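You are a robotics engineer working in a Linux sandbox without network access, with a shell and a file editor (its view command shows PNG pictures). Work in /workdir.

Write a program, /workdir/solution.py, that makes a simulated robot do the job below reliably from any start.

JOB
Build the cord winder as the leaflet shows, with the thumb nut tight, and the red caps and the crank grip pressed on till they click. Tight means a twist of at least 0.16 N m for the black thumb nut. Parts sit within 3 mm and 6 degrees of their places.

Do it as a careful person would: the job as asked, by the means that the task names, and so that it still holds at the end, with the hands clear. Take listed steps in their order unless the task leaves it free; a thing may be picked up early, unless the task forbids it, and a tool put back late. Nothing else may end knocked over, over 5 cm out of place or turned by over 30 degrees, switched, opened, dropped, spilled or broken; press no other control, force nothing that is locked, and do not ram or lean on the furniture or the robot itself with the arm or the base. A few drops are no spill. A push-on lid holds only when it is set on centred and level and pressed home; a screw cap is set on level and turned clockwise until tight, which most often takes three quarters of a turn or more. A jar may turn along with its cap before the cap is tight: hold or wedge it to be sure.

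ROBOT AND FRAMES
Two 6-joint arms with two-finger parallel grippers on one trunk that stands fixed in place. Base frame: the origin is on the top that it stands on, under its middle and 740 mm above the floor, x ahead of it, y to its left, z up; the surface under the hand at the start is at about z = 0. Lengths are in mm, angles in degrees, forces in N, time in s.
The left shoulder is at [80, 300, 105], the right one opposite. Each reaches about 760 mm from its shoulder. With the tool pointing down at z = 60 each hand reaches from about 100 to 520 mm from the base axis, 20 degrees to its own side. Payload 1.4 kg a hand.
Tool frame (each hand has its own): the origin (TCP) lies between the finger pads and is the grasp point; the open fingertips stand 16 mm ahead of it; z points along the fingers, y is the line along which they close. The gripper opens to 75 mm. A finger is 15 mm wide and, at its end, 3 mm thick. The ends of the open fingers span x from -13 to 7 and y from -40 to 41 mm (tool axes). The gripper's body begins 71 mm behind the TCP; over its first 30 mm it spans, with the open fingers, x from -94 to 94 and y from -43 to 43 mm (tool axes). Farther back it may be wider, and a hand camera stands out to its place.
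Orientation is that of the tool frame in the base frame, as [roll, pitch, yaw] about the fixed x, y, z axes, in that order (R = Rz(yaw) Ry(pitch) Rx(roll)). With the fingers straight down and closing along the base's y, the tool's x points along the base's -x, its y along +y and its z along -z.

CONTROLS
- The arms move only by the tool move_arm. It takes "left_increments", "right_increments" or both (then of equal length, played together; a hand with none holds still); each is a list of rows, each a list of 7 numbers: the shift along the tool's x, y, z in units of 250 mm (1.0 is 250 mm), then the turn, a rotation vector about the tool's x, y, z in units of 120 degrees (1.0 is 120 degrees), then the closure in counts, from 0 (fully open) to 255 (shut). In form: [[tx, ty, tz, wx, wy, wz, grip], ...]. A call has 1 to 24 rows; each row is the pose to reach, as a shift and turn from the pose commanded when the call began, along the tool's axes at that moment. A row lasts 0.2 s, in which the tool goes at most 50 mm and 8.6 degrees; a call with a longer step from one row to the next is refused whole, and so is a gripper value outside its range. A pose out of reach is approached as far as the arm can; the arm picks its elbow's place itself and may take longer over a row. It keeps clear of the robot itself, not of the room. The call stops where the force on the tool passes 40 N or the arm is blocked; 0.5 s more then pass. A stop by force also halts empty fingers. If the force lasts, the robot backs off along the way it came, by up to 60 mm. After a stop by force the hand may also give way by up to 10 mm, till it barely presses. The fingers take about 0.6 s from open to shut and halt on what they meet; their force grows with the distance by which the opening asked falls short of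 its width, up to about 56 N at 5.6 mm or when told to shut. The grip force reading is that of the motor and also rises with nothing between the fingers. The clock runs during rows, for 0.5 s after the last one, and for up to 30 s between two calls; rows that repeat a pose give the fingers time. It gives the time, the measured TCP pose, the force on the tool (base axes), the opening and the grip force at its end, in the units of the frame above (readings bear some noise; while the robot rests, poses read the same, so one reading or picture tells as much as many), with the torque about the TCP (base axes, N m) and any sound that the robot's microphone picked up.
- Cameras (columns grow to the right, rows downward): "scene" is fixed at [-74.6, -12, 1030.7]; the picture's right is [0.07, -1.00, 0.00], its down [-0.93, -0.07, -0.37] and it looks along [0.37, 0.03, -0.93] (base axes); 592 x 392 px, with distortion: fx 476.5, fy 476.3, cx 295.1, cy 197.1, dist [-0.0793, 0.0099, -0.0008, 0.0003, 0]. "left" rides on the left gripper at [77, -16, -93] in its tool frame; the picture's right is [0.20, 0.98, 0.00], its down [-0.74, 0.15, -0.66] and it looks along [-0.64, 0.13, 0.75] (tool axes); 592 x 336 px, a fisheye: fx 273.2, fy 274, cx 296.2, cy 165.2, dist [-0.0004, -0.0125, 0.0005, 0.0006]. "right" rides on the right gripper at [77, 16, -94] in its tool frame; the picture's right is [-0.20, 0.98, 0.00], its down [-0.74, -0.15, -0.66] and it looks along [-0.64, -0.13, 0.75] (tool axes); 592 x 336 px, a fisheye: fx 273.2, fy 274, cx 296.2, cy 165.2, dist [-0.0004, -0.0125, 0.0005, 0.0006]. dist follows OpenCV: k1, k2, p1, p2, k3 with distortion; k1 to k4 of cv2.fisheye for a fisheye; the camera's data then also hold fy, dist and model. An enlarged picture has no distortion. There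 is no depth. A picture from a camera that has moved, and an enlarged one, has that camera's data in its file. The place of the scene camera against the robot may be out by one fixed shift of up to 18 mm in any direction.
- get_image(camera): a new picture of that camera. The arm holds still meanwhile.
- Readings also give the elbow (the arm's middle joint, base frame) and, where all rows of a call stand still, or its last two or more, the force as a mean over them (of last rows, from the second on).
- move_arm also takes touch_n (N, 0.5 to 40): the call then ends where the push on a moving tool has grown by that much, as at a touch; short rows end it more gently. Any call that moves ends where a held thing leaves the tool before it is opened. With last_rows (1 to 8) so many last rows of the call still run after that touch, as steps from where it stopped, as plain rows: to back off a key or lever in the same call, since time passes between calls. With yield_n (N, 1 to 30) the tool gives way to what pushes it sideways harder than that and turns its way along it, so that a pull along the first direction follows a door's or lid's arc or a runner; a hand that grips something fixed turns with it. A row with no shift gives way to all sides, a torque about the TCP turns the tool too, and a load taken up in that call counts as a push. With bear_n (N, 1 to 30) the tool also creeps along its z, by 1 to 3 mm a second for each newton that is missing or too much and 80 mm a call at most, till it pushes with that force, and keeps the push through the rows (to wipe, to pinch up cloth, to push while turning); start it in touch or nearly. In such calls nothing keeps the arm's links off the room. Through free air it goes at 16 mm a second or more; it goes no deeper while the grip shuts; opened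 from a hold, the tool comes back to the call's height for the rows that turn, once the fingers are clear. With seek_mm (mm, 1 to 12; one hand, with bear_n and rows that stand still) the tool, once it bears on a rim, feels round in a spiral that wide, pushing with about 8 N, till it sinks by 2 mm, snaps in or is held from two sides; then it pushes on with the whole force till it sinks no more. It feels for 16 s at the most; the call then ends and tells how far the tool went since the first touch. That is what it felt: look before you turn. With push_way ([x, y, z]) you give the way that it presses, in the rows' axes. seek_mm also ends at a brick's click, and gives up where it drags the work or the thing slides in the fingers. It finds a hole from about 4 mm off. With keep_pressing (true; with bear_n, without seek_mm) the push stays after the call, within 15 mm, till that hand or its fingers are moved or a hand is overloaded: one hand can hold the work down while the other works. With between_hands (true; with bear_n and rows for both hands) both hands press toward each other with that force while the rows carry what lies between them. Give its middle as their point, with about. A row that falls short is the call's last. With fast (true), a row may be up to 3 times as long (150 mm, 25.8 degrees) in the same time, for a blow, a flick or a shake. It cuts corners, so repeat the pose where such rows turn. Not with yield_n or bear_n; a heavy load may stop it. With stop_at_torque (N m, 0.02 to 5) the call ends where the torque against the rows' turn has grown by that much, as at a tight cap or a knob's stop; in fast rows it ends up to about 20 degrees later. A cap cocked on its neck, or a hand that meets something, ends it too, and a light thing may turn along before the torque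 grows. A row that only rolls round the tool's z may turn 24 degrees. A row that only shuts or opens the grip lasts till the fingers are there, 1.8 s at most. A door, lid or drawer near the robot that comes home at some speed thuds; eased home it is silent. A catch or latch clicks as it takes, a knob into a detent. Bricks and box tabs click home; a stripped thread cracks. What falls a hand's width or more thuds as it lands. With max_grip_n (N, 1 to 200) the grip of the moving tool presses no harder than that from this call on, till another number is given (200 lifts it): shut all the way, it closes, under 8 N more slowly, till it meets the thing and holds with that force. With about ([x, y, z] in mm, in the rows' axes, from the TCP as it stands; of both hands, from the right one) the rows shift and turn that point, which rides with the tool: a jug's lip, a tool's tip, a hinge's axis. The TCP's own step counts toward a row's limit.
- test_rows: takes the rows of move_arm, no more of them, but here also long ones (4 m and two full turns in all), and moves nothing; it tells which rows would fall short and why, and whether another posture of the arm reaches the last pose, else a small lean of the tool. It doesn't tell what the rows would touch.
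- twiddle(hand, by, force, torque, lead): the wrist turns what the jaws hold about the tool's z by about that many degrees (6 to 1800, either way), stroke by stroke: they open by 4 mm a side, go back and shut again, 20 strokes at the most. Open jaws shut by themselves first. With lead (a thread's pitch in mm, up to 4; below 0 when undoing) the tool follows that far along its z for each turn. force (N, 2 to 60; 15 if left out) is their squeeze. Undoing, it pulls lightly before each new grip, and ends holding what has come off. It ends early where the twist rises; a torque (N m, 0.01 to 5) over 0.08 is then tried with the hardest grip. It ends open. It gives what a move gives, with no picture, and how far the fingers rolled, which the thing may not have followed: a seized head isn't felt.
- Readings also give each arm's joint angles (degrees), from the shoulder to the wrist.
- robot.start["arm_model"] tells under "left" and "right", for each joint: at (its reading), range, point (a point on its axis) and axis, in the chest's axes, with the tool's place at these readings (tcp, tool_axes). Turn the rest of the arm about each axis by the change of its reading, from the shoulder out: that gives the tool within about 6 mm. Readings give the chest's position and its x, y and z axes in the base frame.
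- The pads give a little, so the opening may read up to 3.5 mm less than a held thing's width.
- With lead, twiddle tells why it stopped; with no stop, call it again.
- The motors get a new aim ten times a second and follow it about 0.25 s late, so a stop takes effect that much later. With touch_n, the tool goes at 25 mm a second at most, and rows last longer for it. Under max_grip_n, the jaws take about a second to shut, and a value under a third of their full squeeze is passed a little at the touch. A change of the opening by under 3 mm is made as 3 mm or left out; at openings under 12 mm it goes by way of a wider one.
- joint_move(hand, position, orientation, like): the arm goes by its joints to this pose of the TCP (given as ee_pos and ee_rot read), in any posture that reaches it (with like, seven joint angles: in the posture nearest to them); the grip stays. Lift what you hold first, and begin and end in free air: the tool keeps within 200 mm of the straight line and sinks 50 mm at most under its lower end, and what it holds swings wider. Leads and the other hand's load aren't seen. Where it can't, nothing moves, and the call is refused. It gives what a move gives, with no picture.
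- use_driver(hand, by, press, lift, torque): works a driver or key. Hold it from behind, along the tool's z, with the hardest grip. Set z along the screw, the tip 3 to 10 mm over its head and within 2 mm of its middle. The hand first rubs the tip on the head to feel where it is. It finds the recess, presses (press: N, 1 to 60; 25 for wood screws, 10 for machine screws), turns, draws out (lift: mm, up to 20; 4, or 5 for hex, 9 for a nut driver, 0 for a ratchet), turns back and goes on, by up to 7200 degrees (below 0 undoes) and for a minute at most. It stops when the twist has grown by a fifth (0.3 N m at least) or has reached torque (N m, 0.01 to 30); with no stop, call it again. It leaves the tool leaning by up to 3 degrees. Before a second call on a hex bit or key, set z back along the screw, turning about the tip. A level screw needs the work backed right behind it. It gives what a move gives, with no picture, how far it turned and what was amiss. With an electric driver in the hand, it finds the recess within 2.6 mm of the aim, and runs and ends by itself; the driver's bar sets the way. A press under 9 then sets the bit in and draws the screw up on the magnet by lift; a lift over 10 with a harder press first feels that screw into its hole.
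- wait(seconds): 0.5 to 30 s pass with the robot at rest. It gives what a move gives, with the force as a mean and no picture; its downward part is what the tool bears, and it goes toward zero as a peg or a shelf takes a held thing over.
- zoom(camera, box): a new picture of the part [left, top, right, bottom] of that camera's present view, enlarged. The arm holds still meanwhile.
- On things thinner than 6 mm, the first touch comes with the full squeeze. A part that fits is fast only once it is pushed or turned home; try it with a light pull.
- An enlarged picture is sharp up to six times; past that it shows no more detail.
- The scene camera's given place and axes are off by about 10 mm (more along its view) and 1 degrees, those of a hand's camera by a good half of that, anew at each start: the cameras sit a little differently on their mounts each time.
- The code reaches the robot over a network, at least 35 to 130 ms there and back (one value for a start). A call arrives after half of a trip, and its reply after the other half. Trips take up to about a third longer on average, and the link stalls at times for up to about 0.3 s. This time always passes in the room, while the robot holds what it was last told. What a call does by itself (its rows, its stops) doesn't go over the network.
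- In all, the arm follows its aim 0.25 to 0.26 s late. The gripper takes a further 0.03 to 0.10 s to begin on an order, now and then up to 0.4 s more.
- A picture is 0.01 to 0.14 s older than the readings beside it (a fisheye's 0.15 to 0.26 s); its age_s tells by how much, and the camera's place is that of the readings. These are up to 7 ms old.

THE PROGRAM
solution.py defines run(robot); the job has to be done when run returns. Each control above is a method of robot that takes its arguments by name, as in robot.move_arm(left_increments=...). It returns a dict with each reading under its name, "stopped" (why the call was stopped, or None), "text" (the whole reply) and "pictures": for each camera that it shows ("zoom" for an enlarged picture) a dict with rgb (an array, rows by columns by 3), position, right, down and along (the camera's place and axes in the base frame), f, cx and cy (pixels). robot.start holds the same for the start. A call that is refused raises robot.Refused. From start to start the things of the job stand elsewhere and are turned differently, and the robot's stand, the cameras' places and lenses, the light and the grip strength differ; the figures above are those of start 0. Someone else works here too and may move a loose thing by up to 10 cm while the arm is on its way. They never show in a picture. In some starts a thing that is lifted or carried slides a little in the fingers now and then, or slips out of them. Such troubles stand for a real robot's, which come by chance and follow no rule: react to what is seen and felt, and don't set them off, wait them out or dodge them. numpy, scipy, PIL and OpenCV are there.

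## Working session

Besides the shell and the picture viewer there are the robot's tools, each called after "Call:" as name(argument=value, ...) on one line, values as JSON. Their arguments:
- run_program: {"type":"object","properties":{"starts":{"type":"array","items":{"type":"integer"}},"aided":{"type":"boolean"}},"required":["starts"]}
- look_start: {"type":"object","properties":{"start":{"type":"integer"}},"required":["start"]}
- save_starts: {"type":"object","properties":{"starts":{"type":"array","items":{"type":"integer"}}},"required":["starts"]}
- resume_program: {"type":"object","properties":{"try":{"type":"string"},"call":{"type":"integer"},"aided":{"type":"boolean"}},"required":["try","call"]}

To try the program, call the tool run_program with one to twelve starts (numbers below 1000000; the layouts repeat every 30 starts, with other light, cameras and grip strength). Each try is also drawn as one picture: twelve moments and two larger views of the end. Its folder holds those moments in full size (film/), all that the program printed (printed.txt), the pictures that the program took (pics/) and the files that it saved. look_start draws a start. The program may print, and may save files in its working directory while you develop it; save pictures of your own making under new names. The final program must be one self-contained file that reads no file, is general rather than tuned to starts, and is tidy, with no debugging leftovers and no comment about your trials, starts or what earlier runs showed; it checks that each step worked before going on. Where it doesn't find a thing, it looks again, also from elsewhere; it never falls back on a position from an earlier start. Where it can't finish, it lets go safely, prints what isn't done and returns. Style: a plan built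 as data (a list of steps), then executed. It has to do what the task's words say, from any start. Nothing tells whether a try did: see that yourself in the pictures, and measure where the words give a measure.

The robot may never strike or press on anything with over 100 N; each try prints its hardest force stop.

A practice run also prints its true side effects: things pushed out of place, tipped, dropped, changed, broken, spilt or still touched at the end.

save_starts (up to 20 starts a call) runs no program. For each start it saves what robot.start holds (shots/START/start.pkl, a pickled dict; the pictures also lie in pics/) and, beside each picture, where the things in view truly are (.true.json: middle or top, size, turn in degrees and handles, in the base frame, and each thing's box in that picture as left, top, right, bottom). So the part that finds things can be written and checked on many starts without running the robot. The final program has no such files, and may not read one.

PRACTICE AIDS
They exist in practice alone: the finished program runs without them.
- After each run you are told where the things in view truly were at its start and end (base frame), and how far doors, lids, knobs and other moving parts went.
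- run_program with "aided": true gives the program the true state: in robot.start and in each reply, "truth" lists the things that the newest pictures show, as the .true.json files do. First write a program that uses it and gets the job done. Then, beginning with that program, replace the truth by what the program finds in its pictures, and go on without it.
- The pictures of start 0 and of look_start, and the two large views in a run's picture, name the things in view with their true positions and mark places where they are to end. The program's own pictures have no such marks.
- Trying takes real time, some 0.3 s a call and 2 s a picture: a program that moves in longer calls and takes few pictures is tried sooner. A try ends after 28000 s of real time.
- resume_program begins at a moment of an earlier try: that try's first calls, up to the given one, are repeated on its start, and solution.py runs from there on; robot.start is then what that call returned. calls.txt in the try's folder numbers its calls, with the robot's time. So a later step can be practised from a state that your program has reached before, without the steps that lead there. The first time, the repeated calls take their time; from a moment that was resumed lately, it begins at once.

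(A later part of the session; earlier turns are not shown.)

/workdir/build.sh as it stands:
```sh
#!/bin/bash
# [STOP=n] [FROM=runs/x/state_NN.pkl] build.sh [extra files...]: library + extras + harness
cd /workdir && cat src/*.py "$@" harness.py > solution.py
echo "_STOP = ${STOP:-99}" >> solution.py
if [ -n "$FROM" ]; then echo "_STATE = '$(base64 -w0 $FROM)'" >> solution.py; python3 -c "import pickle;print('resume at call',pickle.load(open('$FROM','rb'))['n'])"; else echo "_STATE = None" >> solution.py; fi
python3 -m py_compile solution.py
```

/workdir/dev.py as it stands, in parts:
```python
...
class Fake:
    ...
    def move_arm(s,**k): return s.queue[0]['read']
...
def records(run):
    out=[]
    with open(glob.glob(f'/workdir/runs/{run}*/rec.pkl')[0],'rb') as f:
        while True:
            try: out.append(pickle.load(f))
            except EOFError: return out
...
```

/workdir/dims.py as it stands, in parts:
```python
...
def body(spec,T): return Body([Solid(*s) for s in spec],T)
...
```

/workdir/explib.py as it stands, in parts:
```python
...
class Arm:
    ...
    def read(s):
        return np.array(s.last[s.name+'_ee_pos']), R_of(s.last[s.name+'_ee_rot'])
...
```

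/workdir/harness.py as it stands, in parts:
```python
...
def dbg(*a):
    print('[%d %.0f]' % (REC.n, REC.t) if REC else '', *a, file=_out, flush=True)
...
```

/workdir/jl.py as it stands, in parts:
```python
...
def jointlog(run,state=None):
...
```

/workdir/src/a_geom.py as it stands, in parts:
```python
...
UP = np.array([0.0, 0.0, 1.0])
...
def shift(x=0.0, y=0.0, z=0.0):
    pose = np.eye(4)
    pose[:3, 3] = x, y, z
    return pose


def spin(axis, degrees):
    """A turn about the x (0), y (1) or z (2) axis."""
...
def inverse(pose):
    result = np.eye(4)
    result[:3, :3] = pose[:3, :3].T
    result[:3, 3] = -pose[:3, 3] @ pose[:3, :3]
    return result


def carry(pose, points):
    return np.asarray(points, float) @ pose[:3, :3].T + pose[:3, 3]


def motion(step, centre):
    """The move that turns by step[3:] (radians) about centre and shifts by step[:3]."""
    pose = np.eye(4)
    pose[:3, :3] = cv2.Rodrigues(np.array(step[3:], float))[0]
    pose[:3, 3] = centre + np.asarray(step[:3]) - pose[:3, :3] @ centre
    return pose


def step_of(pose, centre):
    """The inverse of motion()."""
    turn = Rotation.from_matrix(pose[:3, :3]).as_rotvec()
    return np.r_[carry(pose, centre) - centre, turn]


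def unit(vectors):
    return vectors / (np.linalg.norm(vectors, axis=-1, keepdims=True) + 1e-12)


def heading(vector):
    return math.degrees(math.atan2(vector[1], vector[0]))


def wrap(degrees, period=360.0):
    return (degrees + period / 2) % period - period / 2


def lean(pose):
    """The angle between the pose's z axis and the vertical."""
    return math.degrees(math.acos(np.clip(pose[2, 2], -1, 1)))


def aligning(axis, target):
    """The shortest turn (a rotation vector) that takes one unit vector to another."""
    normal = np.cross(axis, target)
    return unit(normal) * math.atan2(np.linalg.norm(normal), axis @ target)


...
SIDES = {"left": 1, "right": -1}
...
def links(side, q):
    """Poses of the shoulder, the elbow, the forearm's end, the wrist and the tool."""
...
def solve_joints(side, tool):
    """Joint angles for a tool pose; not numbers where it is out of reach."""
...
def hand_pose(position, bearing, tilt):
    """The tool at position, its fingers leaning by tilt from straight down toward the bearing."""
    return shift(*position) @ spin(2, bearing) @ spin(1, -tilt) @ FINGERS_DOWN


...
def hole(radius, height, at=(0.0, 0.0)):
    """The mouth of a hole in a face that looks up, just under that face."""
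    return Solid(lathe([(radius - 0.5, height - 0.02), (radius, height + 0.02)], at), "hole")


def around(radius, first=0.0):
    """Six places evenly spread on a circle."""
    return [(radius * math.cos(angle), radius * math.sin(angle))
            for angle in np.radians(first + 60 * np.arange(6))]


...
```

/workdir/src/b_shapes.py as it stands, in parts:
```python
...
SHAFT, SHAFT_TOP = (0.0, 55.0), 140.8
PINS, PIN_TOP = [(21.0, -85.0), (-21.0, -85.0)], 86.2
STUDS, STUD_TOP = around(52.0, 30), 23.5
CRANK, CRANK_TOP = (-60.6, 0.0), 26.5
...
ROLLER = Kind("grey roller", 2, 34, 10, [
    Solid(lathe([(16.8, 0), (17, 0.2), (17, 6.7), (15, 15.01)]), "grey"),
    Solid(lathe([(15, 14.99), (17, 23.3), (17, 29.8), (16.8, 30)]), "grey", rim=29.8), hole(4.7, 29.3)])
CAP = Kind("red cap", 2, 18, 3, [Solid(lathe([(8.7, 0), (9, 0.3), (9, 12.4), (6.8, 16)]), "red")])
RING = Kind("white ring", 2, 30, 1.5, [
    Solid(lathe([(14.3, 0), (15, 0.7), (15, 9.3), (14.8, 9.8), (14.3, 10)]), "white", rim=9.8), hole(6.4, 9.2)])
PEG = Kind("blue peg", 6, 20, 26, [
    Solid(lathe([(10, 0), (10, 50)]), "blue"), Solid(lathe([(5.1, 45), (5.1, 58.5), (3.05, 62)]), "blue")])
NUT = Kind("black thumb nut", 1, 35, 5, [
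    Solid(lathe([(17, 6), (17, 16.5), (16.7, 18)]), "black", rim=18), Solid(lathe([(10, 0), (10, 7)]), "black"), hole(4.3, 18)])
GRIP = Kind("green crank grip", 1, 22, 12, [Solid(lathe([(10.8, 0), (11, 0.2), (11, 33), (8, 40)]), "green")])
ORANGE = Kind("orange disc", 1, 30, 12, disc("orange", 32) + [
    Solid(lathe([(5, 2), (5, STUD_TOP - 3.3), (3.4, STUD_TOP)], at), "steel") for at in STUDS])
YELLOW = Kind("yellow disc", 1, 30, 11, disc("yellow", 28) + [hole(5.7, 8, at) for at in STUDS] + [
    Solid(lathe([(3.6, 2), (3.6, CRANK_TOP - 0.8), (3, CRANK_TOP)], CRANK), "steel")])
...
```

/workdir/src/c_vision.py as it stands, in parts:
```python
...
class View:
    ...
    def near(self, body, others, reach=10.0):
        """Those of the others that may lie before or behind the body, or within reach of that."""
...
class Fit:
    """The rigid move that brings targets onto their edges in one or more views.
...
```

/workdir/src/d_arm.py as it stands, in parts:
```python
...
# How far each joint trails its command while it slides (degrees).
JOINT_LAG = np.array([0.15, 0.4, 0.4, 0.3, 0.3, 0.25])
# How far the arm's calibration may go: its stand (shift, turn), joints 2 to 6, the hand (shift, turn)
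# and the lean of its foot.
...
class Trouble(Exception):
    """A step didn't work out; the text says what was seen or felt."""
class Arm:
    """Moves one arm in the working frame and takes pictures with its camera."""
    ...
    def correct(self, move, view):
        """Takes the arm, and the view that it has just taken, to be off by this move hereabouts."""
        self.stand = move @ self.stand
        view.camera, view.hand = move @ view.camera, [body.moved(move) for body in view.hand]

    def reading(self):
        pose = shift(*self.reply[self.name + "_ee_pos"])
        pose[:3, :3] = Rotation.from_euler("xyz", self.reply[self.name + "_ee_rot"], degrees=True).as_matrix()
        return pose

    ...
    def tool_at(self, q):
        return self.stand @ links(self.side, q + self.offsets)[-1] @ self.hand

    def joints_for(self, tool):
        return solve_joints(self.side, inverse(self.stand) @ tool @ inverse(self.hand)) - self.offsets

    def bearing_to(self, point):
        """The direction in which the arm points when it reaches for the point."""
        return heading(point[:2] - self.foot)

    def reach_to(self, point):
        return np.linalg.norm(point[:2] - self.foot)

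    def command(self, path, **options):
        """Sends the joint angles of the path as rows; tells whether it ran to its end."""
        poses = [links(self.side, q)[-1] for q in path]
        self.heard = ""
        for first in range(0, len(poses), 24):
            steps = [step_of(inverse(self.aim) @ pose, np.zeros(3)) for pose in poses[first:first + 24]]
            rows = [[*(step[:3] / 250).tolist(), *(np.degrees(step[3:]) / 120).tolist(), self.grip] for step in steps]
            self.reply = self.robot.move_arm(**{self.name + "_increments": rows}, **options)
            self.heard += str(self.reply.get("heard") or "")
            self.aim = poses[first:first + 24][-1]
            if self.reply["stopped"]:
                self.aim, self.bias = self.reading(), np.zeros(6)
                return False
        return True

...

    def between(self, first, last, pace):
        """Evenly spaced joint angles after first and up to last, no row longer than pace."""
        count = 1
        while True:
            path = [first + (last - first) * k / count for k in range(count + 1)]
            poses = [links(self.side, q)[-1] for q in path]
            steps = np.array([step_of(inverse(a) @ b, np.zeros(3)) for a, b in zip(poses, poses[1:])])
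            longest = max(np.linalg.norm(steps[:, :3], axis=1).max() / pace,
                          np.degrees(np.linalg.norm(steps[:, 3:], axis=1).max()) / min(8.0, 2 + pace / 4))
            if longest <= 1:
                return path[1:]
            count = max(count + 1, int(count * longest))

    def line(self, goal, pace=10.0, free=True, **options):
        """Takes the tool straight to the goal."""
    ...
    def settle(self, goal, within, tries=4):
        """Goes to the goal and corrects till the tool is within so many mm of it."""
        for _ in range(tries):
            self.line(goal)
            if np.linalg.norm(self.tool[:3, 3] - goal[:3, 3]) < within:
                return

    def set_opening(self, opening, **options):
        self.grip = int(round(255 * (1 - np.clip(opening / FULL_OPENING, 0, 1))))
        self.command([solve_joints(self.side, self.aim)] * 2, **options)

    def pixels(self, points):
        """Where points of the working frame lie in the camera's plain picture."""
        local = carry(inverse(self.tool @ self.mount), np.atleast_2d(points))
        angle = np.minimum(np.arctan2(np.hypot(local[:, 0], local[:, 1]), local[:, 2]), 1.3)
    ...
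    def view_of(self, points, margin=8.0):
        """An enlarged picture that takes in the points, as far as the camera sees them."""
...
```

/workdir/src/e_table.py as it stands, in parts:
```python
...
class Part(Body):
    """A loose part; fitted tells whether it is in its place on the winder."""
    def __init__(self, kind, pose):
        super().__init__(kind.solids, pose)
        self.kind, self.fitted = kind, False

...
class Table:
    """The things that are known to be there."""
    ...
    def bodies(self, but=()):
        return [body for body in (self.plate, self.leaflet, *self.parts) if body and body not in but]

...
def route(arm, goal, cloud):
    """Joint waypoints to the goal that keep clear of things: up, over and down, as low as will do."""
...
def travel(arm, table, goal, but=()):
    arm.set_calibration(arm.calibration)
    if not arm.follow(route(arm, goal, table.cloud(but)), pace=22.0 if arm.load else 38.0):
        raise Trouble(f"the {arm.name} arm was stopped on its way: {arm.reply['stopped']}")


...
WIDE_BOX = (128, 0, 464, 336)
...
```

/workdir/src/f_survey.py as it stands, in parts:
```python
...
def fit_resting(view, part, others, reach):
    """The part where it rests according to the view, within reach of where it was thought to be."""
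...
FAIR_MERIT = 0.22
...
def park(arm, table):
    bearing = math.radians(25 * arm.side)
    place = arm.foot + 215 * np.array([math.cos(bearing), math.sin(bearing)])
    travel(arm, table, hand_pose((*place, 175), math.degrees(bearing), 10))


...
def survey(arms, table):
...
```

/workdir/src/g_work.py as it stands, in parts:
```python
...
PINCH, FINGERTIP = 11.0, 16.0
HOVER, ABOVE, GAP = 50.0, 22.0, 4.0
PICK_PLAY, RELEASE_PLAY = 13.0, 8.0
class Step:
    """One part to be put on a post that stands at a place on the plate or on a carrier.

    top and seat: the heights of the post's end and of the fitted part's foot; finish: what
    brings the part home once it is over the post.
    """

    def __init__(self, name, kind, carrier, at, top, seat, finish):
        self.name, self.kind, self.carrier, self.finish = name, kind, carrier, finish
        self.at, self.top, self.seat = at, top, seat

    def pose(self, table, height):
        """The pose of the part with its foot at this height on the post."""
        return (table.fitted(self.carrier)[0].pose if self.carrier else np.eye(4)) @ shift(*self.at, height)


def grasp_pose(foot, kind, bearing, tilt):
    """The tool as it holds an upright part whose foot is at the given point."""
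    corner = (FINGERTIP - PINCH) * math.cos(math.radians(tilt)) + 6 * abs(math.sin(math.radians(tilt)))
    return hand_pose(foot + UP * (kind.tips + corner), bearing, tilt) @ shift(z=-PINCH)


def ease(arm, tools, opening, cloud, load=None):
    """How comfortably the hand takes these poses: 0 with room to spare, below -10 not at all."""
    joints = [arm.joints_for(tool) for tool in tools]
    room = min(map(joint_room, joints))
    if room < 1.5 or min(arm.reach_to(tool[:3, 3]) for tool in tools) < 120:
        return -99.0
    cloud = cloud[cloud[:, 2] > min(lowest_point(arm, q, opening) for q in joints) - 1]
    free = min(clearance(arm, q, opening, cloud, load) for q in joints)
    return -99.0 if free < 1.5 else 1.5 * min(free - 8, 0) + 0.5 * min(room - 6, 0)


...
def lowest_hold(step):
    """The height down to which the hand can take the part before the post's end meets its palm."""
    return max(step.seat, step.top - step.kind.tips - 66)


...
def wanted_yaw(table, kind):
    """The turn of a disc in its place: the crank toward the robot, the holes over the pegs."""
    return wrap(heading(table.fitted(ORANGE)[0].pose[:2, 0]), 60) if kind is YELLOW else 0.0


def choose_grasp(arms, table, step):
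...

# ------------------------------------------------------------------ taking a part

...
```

```bash
cd /workdir && cat > t10.py <<'E'
exec(open('jl.py').read().split("if __name__")[0])
def jac(side,q):
    T=links(side,q)[-1]
    return np.array([step_of(links(side,q+1e-3*e)[-1]@inverse(T),T[:3,3])/1e-3 for e in np.eye(6)]).T  # mm/deg, rad/deg
for run in ('012','020_start3','011_start1','011_start2'):
    L=jointlog(run); R=records(run); X=[];Y=[]
    for e in L:
        r=R[e['n']][2]; J=jac(SIDES[e['h']],e['q'])*180/np.pi
        tau=J[:3].T@np.array(r[e['h']+'_force'])/1000+J[3:].T@np.array(r[e['h']+'_torque'])
        X.append(e['cmd'][-1]-e['q']);Y.append(tau)
    X=np.array(X);Y=np.array(Y)
    print(run,len(X),'K',np.array([np.polyfit(X[:,j],Y[:,j],1)[0] for j in range(6)]),'r',np.array([np.corrcoef(X[:,j],Y[:,j])[0,1] for j in range(6)]),'sd tau',Y.std(0))
    if run=='012':
        for e,x,y in zip(L,X,Y):
            if 126<=e['n']<=131 or 157<=e['n']<=165: print(e['n'],x,y,R[e['n']][2][e['h']+'_force'],R[e['n']][2][e['h']+'_torque'])
E
python3 t10.py
```

```text
012 104 K [-0.14 -0.89 -1.23  0.25 -0.06 -0.06] r [-0.13 -0.62 -0.85  0.39 -0.1  -0.28] sd tau [0.22 0.91 1.12 0.5  0.12 0.05]
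126 [-0.08  0.48  0.59 -0.58  0.17 -0.01] [ 0.08 -0.15 -0.13  0.02 -0.05  0.06] [-0.2, 0.3, 0.6] [-0.01, 0.03, -0.04]
127 [-0.16  0.59  1.18 -1.19  0.01 -0.08] [-0.18 -1.64 -1.86 -0.49  0.09 -0.01] [1.2, 0.1, 5.3] [-0.06, -0.01, -0.02]
128 [-0.08  0.86  1.93 -2.11  0.02 -0.07] [ 0.21 -2.88 -2.99 -0.61 -0.13 -0.01] [0.6, 0.9, 9.4] [-0.08, 0.01, 0.04]
129 [-0.05  1.98  1.61 -1.9   0.03 -0.02] [ 0.01 -3.29 -3.2  -0.43 -0.04  0.03] [0.0, 0.1, 11.1] [-0.14, 0.09, -0.02]
130 [-0.11  2.31  2.15 -2.66  0.15  0.01] [-0.   -3.93 -3.71 -0.41 -0.04 -0.  ] [-0.3, -0.2, 13.3] [-0.17, 0.12, 0.01]
131 [ 0.08  0.03 -0.03 -0.23  0.17 -0.1 ] [-0.17 -0.45 -0.28  0.13  0.07 -0.03] [-0.3, -0.8, 1.7] [-0.03, 0.06, 0.02]
158 [ 0.01  0.43  0.23 -0.47  0.25 -0.2 ] [-0.07 -0.34 -0.46 -0.07  0.04 -0.03] [0.4, -0.1, 1.5] [-0.04, 0.05, 0.02]
159 [-0.05  0.19  0.52 -0.73  0.01 -0.19] [ 0.01 -0.93 -1.13 -0.27 -0.03  0.01] [0.4, 0.3, 3.4] [-0.01, -0.01, 0.0]
160 [ 0.01  0.86  1.12 -1.45  0.13 -0.15] [-0.1  -2.16 -2.67 -0.61  0.03  0.01] [1.2, 0.4, 8.1] [-0.08, 0.01, -0.02]
161 [ 0.03  1.44  1.72 -2.17  0.18 -0.1 ] [ 0.19 -2.62 -2.56 -0.07 -0.13  0.04] [-1.3, 0.0, 10.1] [-0.13, 0.06, -0.01]
162 [-0.04  2.1   2.09 -2.7   0.06 -0.08] [-0.01 -3.31 -3.02 -0.02 -0.05  0.02] [-2.0, -1.2, 12.3] [-0.07, -0.03, -0.02]
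163 [-0.02  2.44  2.72 -3.58  0.16 -0.09] [ 0.31 -4.14 -3.94 -0.06 -0.23  0.09] [-2.6, -0.2, 15.8] [-0.17, 0.05, -0.04]
164 [ 0.15  0.35 -0.15 -0.24  0.21  0.05] [-0.09  0.34  1.14  0.82 -0.02  0.09] [-2.5, -1.6, -0.9] [0.03, 0.1, -0.07]
020_start3 119 K [-0.3  -0.09 -0.4  -0.03 -0.05 -0.03] r [-0.18 -0.1  -0.16 -0.02 -0.11 -0.09] sd tau [0.21 0.33 0.67 0.48 0.1  0.04]
011_start1 2 K [ 0.07 -0.29  1.11  2.73  0.04  0.03] r [ 1. -1.  1.  1.  1.  1.] sd tau [0.03 0.13 0.4  0.16 0.01 0.01]
011_start2 2 K [-0.05  0.12 18.96 -9.04  0.12 -0.03] r [-1.  1.  1. -1.  1. -1.] sd tau [0.02 0.02 0.2  0.13 0.02 0.02]
```

```bash
cd /workdir && python3 show.py 014 173 184 450 3
```

```text
(no output)
```

View /workdir/tmp/a.png

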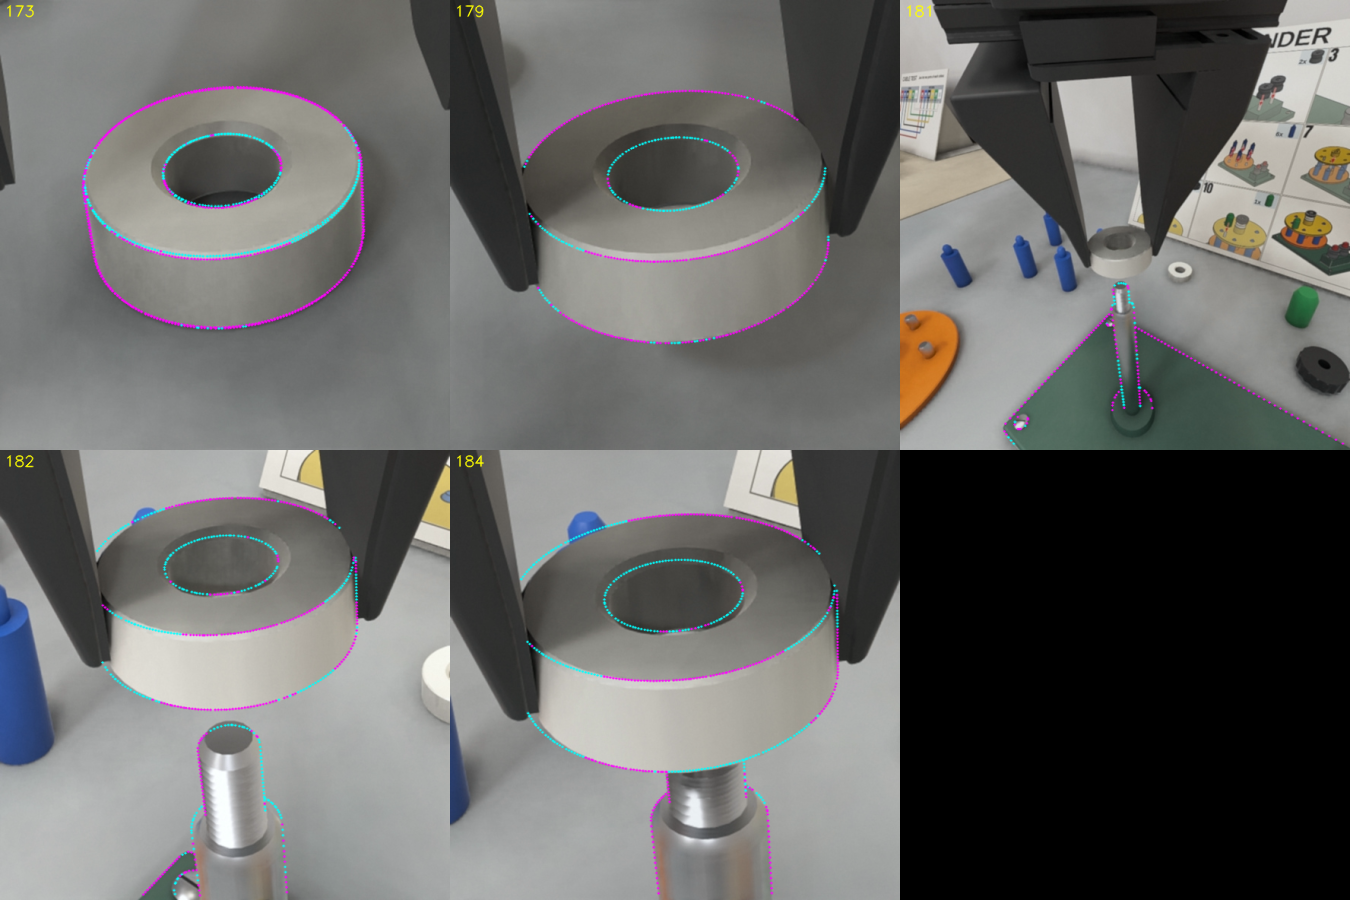

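```bash
cd /workdir && cp -r src old/src_v1 && python3 - <<'E'
s=open('src/d_arm.py').read()
s=s.replace('''JOINT_LAG = np.array([0.15, 0.4, 0.4, 0.3, 0.3, 0.25])
''','''JOINT_LAG = np.array([0.15, 0.45, 0.4, 0.3, 0.22, 0.2])
# How far a joint is sent back before a small move, so that it doesn't stick (degrees).
RUN_UP = 1.3
''')
old=s[s.index("    def command(self, path, **options):"):s.index("    def between(self, first, last, pace):")]
new='''    def rows(self, poses):
        steps = [step_of(inverse(self.aim) @ pose, np.zeros(3)) for pose in poses]
        return {self.name + "_increments":
                [[*(step[:3] / 250).tolist(), *(np.degrees(step[3:]) / 120).tolist(), self.grip] for step in steps]}

    def unfolded(self, joints):
        """Whether the arm keeps clear of itself at these joint angles, with some to spare."""
        poses = [links(self.side, q + [0, -1.5, 1.5, 0, 0, 0])[-1] for q in joints if q[2] > 122]
        return not poses or "fall short" not in self.robot.test_rows(**self.rows(poses))["text"]

    def command(self, path, **options):
        """Sends the joint angles of the path as rows. A stop on torque is told; any other is trouble."""
        poses = [links(self.side, q)[-1] for q in path]
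        self.heard = ""
        for first in range(0, len(poses), 24):
            self.reply = self.robot.move_arm(**self.rows(poses[first:first + 24]), **options)
            self.heard += str(self.reply.get("heard") or "")
            self.aim = poses[first:first + 24][-1]
            stopped = self.reply["stopped"] or ("out of reach" in self.reply["text"] and "out of reach")
            if stopped:
                dbg('STOPPED', stopped, self.opening, self.heard, self.tool[:3, 3], self.reply['text'] if 'reach' in stopped else '')
                self.aim = self.reading()
                if "torque grew" in stopped:
                    return False
                raise Trouble(f"the {self.name} arm was stopped: {stopped}")
        return True

    def follow(self, waypoints, pace=30.0, free=True, **options):
        """Goes through joint waypoints by at most pace mm a row, making up for the joints' lag."""
        start = self.joints
        path, last = [], solve_joints(self.side, self.aim)
        for before, q in zip([start] + waypoints, waypoints):
            goal = q + self.bias + JOINT_LAG * np.clip((q - before) / 0.25, -1, 1)
            path += self.between(last, goal, pace)
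            last = goal
        done = self.command(path + [last], **options)
        if done and free:
            moved = np.abs(waypoints[-1] - ([start] + waypoints)[-2]) > 0.8
            self.bias += np.where(moved, 0.2, 0.05) * np.clip(waypoints[-1] - self.joints, -1.5, 1.5)
        return done

    def relax(self):
        """Stops pushing: the aim comes back to where the arm is."""
        self.follow([self.joints], free=False)

    def nudge(self, turns):
        """Turns some joints by small angles while the others stay."""
        way = np.sign(turns)
        goal = self.joints + self.bias + turns + JOINT_LAG * way
        self.command([goal - RUN_UP * way] * 3 + [goal] * 2)

    def slopes(self, point):
        """How far a point that rides with the tool goes for a degree of each joint."""
        q, local = self.joints, carry(inverse(self.tool), point)
        return np.array([carry(self.tool_at(q + turn), local) - point for turn in np.eye(6)]).T

'''
s=s.replace(old,new)
s=s.replace('''        for _ in range(tries):
            self.line(goal)
''','''        for _ in range(tries):
            self.line(goal)
''')
s=s.replace('''        self.command([solve_joints(self.side, self.aim)] * 2, **options)
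''','''        self.command([solve_joints(self.side, self.aim)] * 2, **options)

    def grips(self, kind):
        return abs(self.opening + 1 - kind.width) < 3
''')
open('src/d_arm.py','w').write(s)

s=open('src/e_table.py').read()
s=s.replace('''    if not arm.follow(route(arm, goal, table.cloud(but)), pace=22.0 if arm.load else 38.0):
        raise Trouble(f"the {arm.name} arm was stopped on its way: {arm.reply['stopped']}")
''','''    arm.follow(route(arm, goal, table.cloud(but)), pace=22.0 if arm.load else 38.0)
''')
s=s.replace("self.kind, self.fitted = kind, False","self.kind, self.fitted, self.merit = kind, False, 1.0")
open('src/e_table.py','w').write(s)
s=open('src/b_shapes.py').read()
s=s.replace("hole(6.4, 9.2)","hole(7.6, 10)")
open('src/b_shapes.py','w').write(s)

s=open('src/g_work.py').read()
head=s[:s.index("# ------------------------------------------------------------------ taking a part")]
head=head.replace("HOVER, ABOVE, GAP = 50.0, 22.0, 4.0","HOVER, ABOVE, GAP = 50.0, 22.0, 6.0")
head=head.replace('''    top and seat: the heights of the post's end and of the fitted part's foot; finish: what
    brings the part home once it is over the post.
    """

    def __init__(self, name, kind, carrier, at, top, seat, finish):
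        self.name, self.kind, self.carrier, self.finish = name, kind, carrier, finish
        self.at, self.top, self.seat = at, top, seat
''','''    gates: the heights at which the part may catch on its way down, the first being the post's end,
    each with how well the part has to be centred there; seat: the height of the fitted part's foot;
    finish: what brings the part home and lets go of it.
    """

    def __init__(self, name, kind, carrier, at, gates, seat, finish):
        self.name, self.kind, self.carrier, self.finish = name, kind, carrier, finish
        self.at, self.gates, self.top, self.seat = at, gates, gates[0][0], seat
''')
head=head.replace('''    return -99.0 if free < 1.5 else 1.5''','''    return -99.0 if free < 1.5 or not arm.unfolded(joints) else 1.5''')
open('src/g_grasp.py','w').write(head.rstrip()+'\n')
E
rm src/g_work.py
cat > src/h_work.py <<'E'


# ------------------------------------------------------------------ taking a part

def padded(body, margin):
    corners = body.corners()
    return np.vstack([corners + way * margin for way in np.vstack([np.eye(3), -np.eye(3)])])


def fine_fit(view, part, others, spread, reach, axes=np.eye(4)):
    """The fit of a part that is known to within reach."""
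    others = view.near(part, others + view.hand)
    scale = view.scale(part.middle)
    windows = [max(5.0, scale * size) for size in (4, 2.5, 1.6, 1.0, 0.6) if size <= reach]
    by_colour = windows if part.kind.colour not in ("white", "black") else []
    return Fit([(view, [part], others)], part.middle, spread, by_colour,
               windows[len(by_colour):] + [5, 4, 3, 2.5, 2, 2], axes)


def sight_loose(arm, table, part, reach):
    """Looks at a loose part and brings its pose up to date; gives its foot as the arm sees it."""
    view = arm.view_of(padded(part, reach))
    others = table.bodies([part])
    seen = fit_resting(view, part, others, reach)
    if seen.merit < FAIR_MERIT:
        table.parts.remove(part)
        raise Trouble(f"the {part.kind.name} isn't where it was")
    fit = fine_fit(view, seen, others, [3, 3, 0.7, 0.3, 0.3, 3 if len(part.kind.marks) else 0.01], 1)
    foot = carry(fit.move, seen.pose[:3, 3])
    dbg('sight', part.kind.name, foot - part.pose[:3, 3], 'merit %.2f q %.2f' % (seen.merit, fit.quality))
    part.pose = shift(*foot[:2], part.pose[2, 3]) @ spin(2, heading((fit.move @ seen.pose)[:2, 0]))
    return foot


def centred(pose):
    """The nearest pose in the hand that the two flat pads allow: the axis midway between them."""
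    turn = aligning(pose[:3, 2], unit(pose[:3, 2] * [1, 0, 1]))
    return motion(np.r_[0, -pose[1, 3], 0, turn], pose[:3, 3]) @ pose


def sight_held(arm, table, view):
    """Brings the pose of the part in the hand up to date; it may have slid."""
    load, tool, others = arm.load, arm.tool, table.bodies()
    if not arm.grips(load.kind):
        raise Trouble(f"the {load.kind.name} is no longer in the {arm.name} hand")
    start = Part(load.kind, tool @ centred(load.pose))
    best = 0.0, start.pose
    for drop, reach in ((0, 0.5), (0, 1), (0, 2.5), (4, 4), (8, 4), (13, 4)):
        part = Part(load.kind, tool @ centred(inverse(tool) @ shift(z=-drop) @ start.pose))
        fit = fine_fit(view, part, others, [2 * reach, 0.3, 2 * reach, 0.4, 3 * reach, 0.4], reach, tool)
        if fit.quality > best[0] + 0.03:
            best = fit.quality, fit.move @ part.pose
        if best[0] > 0.85 * load.merit:
            break
    change = step_of(inverse(tool) @ best[1] @ inverse(load.pose), load.pose[:3, 3])
    dbg('held', 'q %.2f' % best[0], (drop, reach), 'change', change[:3], np.degrees(change[3:]), 'at', (inverse(tool) @ best[1])[:3, 3], 'lean %.1f' % lean(best[1]), 'w', arm.opening)
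    if best[0] < 0.3:
        raise Trouble(f"the {load.kind.name} can't be made out in the {arm.name} hand")
    load.merit, load.pose = best[0], inverse(tool) @ best[1]


def pick(grasp, table):
    arm, part, kind = grasp.arm, grasp.part, grasp.part.kind

    def tool_for(foot, back):
        return grasp_pose(foot, kind, grasp.pick_bearing, grasp.tilt) @ shift(z=-back)

    arm.set_opening(kind.width + PICK_PLAY, max_grip_n=200)
    planned = part.pose[:3, 3]
    travel(arm, table, tool_for(planned, HOVER))
    foot = sight_loose(arm, table, part, 20)
    if np.linalg.norm(foot - planned) > 10:
        raise Trouble(f"the {kind.name} has been moved")
    arm.line(tool_for(foot, 16))
    foot = sight_loose(arm, table, part, 5)
    arm.settle(tool_for(foot, 0), 1.8, 3)
    arm.set_opening(0)
    dbg('closed', arm.opening, arm.tool[:3, 3] - tool_for(foot, 0)[:3, 3])
    if not arm.grips(kind):
        raise Trouble(f"the {arm.name} hand didn't get hold of the {kind.name}")
    table.parts.remove(part)
    arm.load = Part(kind, inverse(arm.tool) @ shift(z=foot[2] - part.pose[2, 3]) @ part.pose)
    arm.line(shift(z=25) @ arm.tool)
    sight_held(arm, table, arm.view_of(padded(arm.load.moved(arm.tool), 6)))


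# ------------------------------------------------------------------ putting a part on its post

def sight_fixture(arm, table, step, view, reach):
    """Ties the arm's frame to the winder as the view shows it, and notes how the reel is turned."""
    reel, end = table.reel(), step.pose(table, step.top)[:3, 3]
    hand = view.hand + ([arm.load.moved(arm.tool)] if arm.load else [])
    windows = [max(5.0, view.scale(end) * size) for size in (5, 3, 2, 1.2, 0.6) if size <= reach]
    rounds = windows, windows[-2:] + [4, 3, 2.5, 2, 2]
    targets = [table.plate] + [part for part in table.parts if part.fitted]
    loose = [body for body in table.bodies(targets) if body is not table.leaflet]
    fit = Fit([(view, targets, loose + hand)], end, reach * np.array([1, 1, 1, 0.15, 0.15, 0.15]), *rounds)
    change = step_of(fit.move, end)
    note = ['fixture', 'q %.2f n %d' % (fit.quality, fit.count), change[:3], np.degrees(change[3:])]
    if fit.quality < 0.35:
        dbg(*note)
        raise Trouble(f"the {arm.name} camera doesn't show the winder where it should be")
    arm.correct(inverse(fit.move), view)
    if reel:
        hand = view.hand + ([arm.load.moved(arm.tool)] if arm.load else [])
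        axis, play = np.r_[SHAFT, end[2]], 0.4 if step.carrier else 0.01
        fit = Fit([(view, reel, [body for body in targets if body not in reel] + hand)], axis,
                  [play, play, play, play, play, reach], *rounds)
        turn = motion([0, 0, 0, 0, 0, step_of(fit.move, axis)[5]], axis)
        for part in reel:
            part.pose = turn @ part.pose
        arm.correct(turn @ inverse(fit.move), view)
        change = step_of(fit.move, axis)
        note += ['reel q %.2f' % fit.quality, change[:3], np.degrees(change[3:])]
    dbg(*note)


class Fitting:
    """The moves of the arm that holds a part at its post."""

    def __init__(self, grasp, table, step):
        self.arm, self.bearing, self.tilt = grasp.arm, grasp.place_bearing, grasp.tilt
        self.table, self.step = table, step

    @property
    def foot(self):
        return carry(self.arm.tool, self.arm.load.pose[:3, 3])

    @property
    def height(self):
        return self.foot[2] - self.step.pose(self.table, 0)[2, 3]

    def tool_for(self, height):
        """The tool, near the planned bearing and tilt, with which the part is upright at this height."""
        pose = self.step.pose(self.table, height) @ spin(2, wanted_yaw(self.table, self.step.kind))
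        held = hand_pose((0, 0, 0), self.bearing, self.tilt) @ self.arm.load.pose
        held = motion(np.r_[0, 0, 0, aligning(held[:3, 2], UP)], held[:3, 3]) @ held
        turn = heading((inverse(pose) @ held)[:2, 0])
        if len(self.step.kind.marks):
            turn = 60 * round(turn / 60)
        return pose @ spin(2, turn) @ inverse(self.arm.load.pose)

    def look(self):
        arm, end = self.arm, self.step.pose(self.table, self.step.top)
        below = carry(end, [(x, y, -45) for x, y in around(25)])
        view = arm.view_of(np.vstack([padded(arm.load.moved(arm.tool), 4), below]))
        sight_held(arm, self.table, view)
        sight_fixture(arm, self.table, self.step, view, 1.2)

    def approach(self):
        travel(self.arm, self.table, self.tool_for(self.step.top + ABOVE))
        view = self.arm.view(WIDE_BOX)
        sight_held(self.arm, self.table, view)
        sight_fixture(self.arm, self.table, self.step, view, 3)

    def centre(self, target, within):
        """Nudges the wrist till a turn of the shoulder alone would take the part's foot to the target."""
        for tries_left in range(6, -1, -1):
            self.look()
            slopes = self.arm.slopes(self.foot)[:, [1, 3, 4]]
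            turns = np.linalg.solve(slopes, target - self.foot)
            misses = (np.abs(turns) * np.linalg.norm(slopes, axis=0))[1:]
            dbg('miss', misses * np.sign(turns[1:]), 'gap %.1f' % (self.foot[2] - target[2]))
            if np.linalg.norm(misses) < within + 0.05 * (6 - tries_left) or not tries_left:
                return
            if misses.max() > 4 or self.foot[2] < target[2] + 1.5:
                self.arm.line(self.tool_for(self.height + target[2] + GAP - self.foot[2]), pace=5)
            else:
                self.arm.nudge(np.r_[0, 0, 0, turns[1:] * (misses > 0.6 * within), 0])

    def pass_gate(self, gate, within):
        """Lowers the part through a height where it may catch; tries again, a little aside, if it does."""
        arm = self.arm
        for aside in ((0, 0), (0, 0), (1.2, 0), (-1.2, 0), (0, 1.2), (0, -1.2), (2.2, 0), (-2.2, 0)):
            arm.line(self.tool_for(gate + GAP), pace=6)
            self.centre(self.step.pose(self.table, gate)[:3, 3] + carry(spin(2, self.bearing), (*aside, 0)), within)
            turn = (self.height - gate + 9) / -arm.slopes(self.foot)[2, 1] + JOINT_LAG[1]
            start = arm.joints + arm.bias
            arm.command([start + [0, turn * share, 0, 0, 0, 0] for share in (0, 0.25, 0.45, 0.65, 0.85, 1, 1)])
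            dbg('PLUNGE', self.step.name, gate, self.foot - self.step.pose(self.table, gate)[:3, 3], 'F', arm.reply[arm.name + '_force'], 'BLOCKED' * int(self.height > gate - 4.5), arm.heard)
            if self.height < gate - 4.5:
                return
        raise Trouble(f"the {self.step.name} doesn't go onto its post")

    def lower(self, height):
        self.arm.line(self.tool_for(height), pace=4, free=False)
        dbg('lowered to seat%+.1f: %+.1f' % (height - self.step.seat, self.height - self.step.seat), (self.foot - self.step.pose(self.table, 0)[:3, 3])[:2], 'F', self.arm.reply[self.arm.name + '_force'], 'w', self.arm.opening, self.arm.heard)

    def let_go(self):
        """Opens the hand; the part is from now on taken to be on its seat."""
        arm, post = self.arm, self.step.pose(self.table, self.step.seat)
        arm.relax()
        part = Part(self.step.kind, post @ spin(2, heading((inverse(post) @ arm.tool @ arm.load.pose)[:2, 0])))
        self.above = self.tool_for(self.step.top + ABOVE)
        arm.load, part.fitted = None, True
        self.table.parts.append(part)
        arm.set_opening(self.step.kind.width + RELEASE_PLAY)

    def check_seat(self):
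        """Lifts the hand away and makes sure that the part sits on its seat."""
        arm, table, part = self.arm, self.table, self.table.parts[-1]
        arm.line(self.above)
        view = arm.view_of(padded(part, 25))
        sight_fixture(arm, table, self.step, view, 2)
        fit = fine_fit(view, part, table.bodies([part]), [0.3, 0.3, 4, 1, 1, 2], 2.5)
        change = step_of(fit.move, part.middle)
        dbg('SEATED', self.step.name, 'q %.2f' % fit.quality, change[:3], np.degrees(change[3:]))


def set_down(fitting):
    height = lowest_hold(fitting.step)
    for beyond in (1, 6, 14):
        fitting.lower(height - beyond)
        if fitting.height < height + 2.5:
            return fitting.let_go()
    raise Trouble(f"the {fitting.step.name} sticks on its post")


def press_on(fitting):
    for beyond in (5, 13, 20, 26, 32, 38, 44):
        fitting.lower(fitting.step.seat - beyond)
        if fitting.arm.heard:
            return fitting.let_go()
    raise Trouble(f"the {fitting.step.name} doesn't click")


PITCH, LEAD_IN = 1.25, 6.5


def screw_on(fitting):
    """Runs the nut down in strokes about the shaft, with a light grip, then tightens it."""
    arm, table, step = fitting.arm, fitting.table, fitting.step
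    fitting.lower(step.top - LEAD_IN - 3)
    fitting.let_go()
    nut, cloud, own = table.parts[-1], table.cloud(table.parts[-1:]), arm.bearing_to(np.array(SHAFT))
    opening, turned = NUT.width + RELEASE_PLAY + 2, 0.0

    def tool_for(bearing, tilt):
        height = max(step.seat, step.top - LEAD_IN - PITCH * turned / 360)
        return grasp_pose(np.r_[SHAFT, height], NUT, own + bearing, tilt)

    def stroke_for(tilt):
        ends = [next((bearing for bearing in np.arange(7, 80, 7.0)
                      if ease(arm, [tool_for(way * bearing, tilt)], opening, cloud) < -8), 84) - 7 for way in (1, -1)]
        return np.arange(ends[0], -ends[1] - 1, -7.0)

    tilt = max((20, 27, 15, 34), key=lambda tilt: len(stroke_for(tilt)))
    stroke = stroke_for(tilt)
    dbg('stroke', tilt, stroke[0], stroke[-1])

    def turn(bearings, squeeze, torque, pace):
        """One stroke from a new grip; tells how far it went before the twist rose, if it did."""
        nonlocal turned
        arm.set_opening(opening)
        now = wrap(heading(-arm.tool[:2, 0]) - own)
        back = np.linspace(now, bearings[0], int(abs(now - bearings[0]) / 7) + 2)[1:]
        arm.follow([arm.joints_for(tool_for(bearing, tilt)) for bearing in back], 45)
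        arm.set_opening(0, max_grip_n=squeeze)
        if not arm.grips(NUT):
            raise Trouble("the thumb nut isn't on the shaft")
        way = [arm.joints_for(shift(z=-2) @ tool_for(bearing, tilt)) for bearing in bearings[1:]]
        free = arm.follow(way, pace, free=False, stop_at_torque=torque)
        went = bearings[0] - wrap(heading(-arm.tool[:2, 0]) - own)
        turned += went
        dbg('turned %.0f by %.0f' % (turned, went), free, arm.reply[arm.name + '_torque'], arm.opening, arm.heard)
        arm.relax()
        return None if free else went

    while turned < 4000:
        if turn(stroke, 14, 0.15, 45) is None:
            continue
        slow = np.arange(21, -22, -2.0)
        if any((turn(slow, 200, 0.25, 45) or 99) < 8 for _ in range(3)):
            return arm.set_opening(opening)
    raise Trouble("the thumb nut doesn't come tight")


def fit_part(arms, table, step):
    grasp = choose_grasp(arms, table, step)
    dbg('STEP', step.name, grasp.arm.name, grasp.part.pose[:2, 3], 'tilt', grasp.tilt, 'bearings %.0f %.0f' % (grasp.pick_bearing, grasp.place_bearing), 'rating %.1f' % grasp.rating)
    for other in arms:
        if other is not grasp.arm and other.reach_to(other.tool[:3, 3]) > 230:
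            park(other, table)
    pick(grasp, table)
    fitting = Fitting(grasp, table, step)
    fitting.approach()
    for gate, within in step.gates:
        fitting.pass_gate(gate, within)
    step.finish(fitting)
    fitting.check_seat()


SHAFT_GATES = [(SHAFT_TOP, 1.5), (126.7, 1.3)]
PLAN = [
    *[Step(f"grey roller {n}", ROLLER, None, at, [(PIN_TOP, 0.7)], 46.4, set_down) for n, at in enumerate(PINS, 1)],
    *[Step(f"red cap {n}", CAP, None, at, [(PIN_TOP, 0.7)], 76.9, press_on) for n, at in enumerate(PINS, 1)],
    Step("lower white ring", RING, None, SHAFT, SHAFT_GATES, 20.4, set_down),
    Step("orange disc", ORANGE, None, SHAFT, SHAFT_GATES, 30.4, set_down),
    *[Step(f"blue peg {n}", PEG, ORANGE, at, [(STUD_TOP, 0.8)], 8.0, set_down) for n, at in enumerate(STUDS, 1)],
    Step("yellow disc", YELLOW, None, SHAFT, SHAFT_GATES, 88.4, set_down),
    Step("upper white ring", RING, None, SHAFT, SHAFT_GATES, 116.4, set_down),
    Step("black thumb nut", NUT, None, SHAFT, [(SHAFT_TOP, 0.7)], 126.7, screw_on),
    Step("green crank grip", GRIP, YELLOW, CRANK, [(CRANK_TOP, 0.7)], 8.5, press_on),
]


def run(robot):
    arms, table = [Arm(robot, name) for name in SIDES], Table()
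    survey(arms, table)
    for step in PLAN:
        fit_part(arms, table, step)
    for arm in arms:
        park(arm, table)
E
./build.sh
```

```text
(no output)
```

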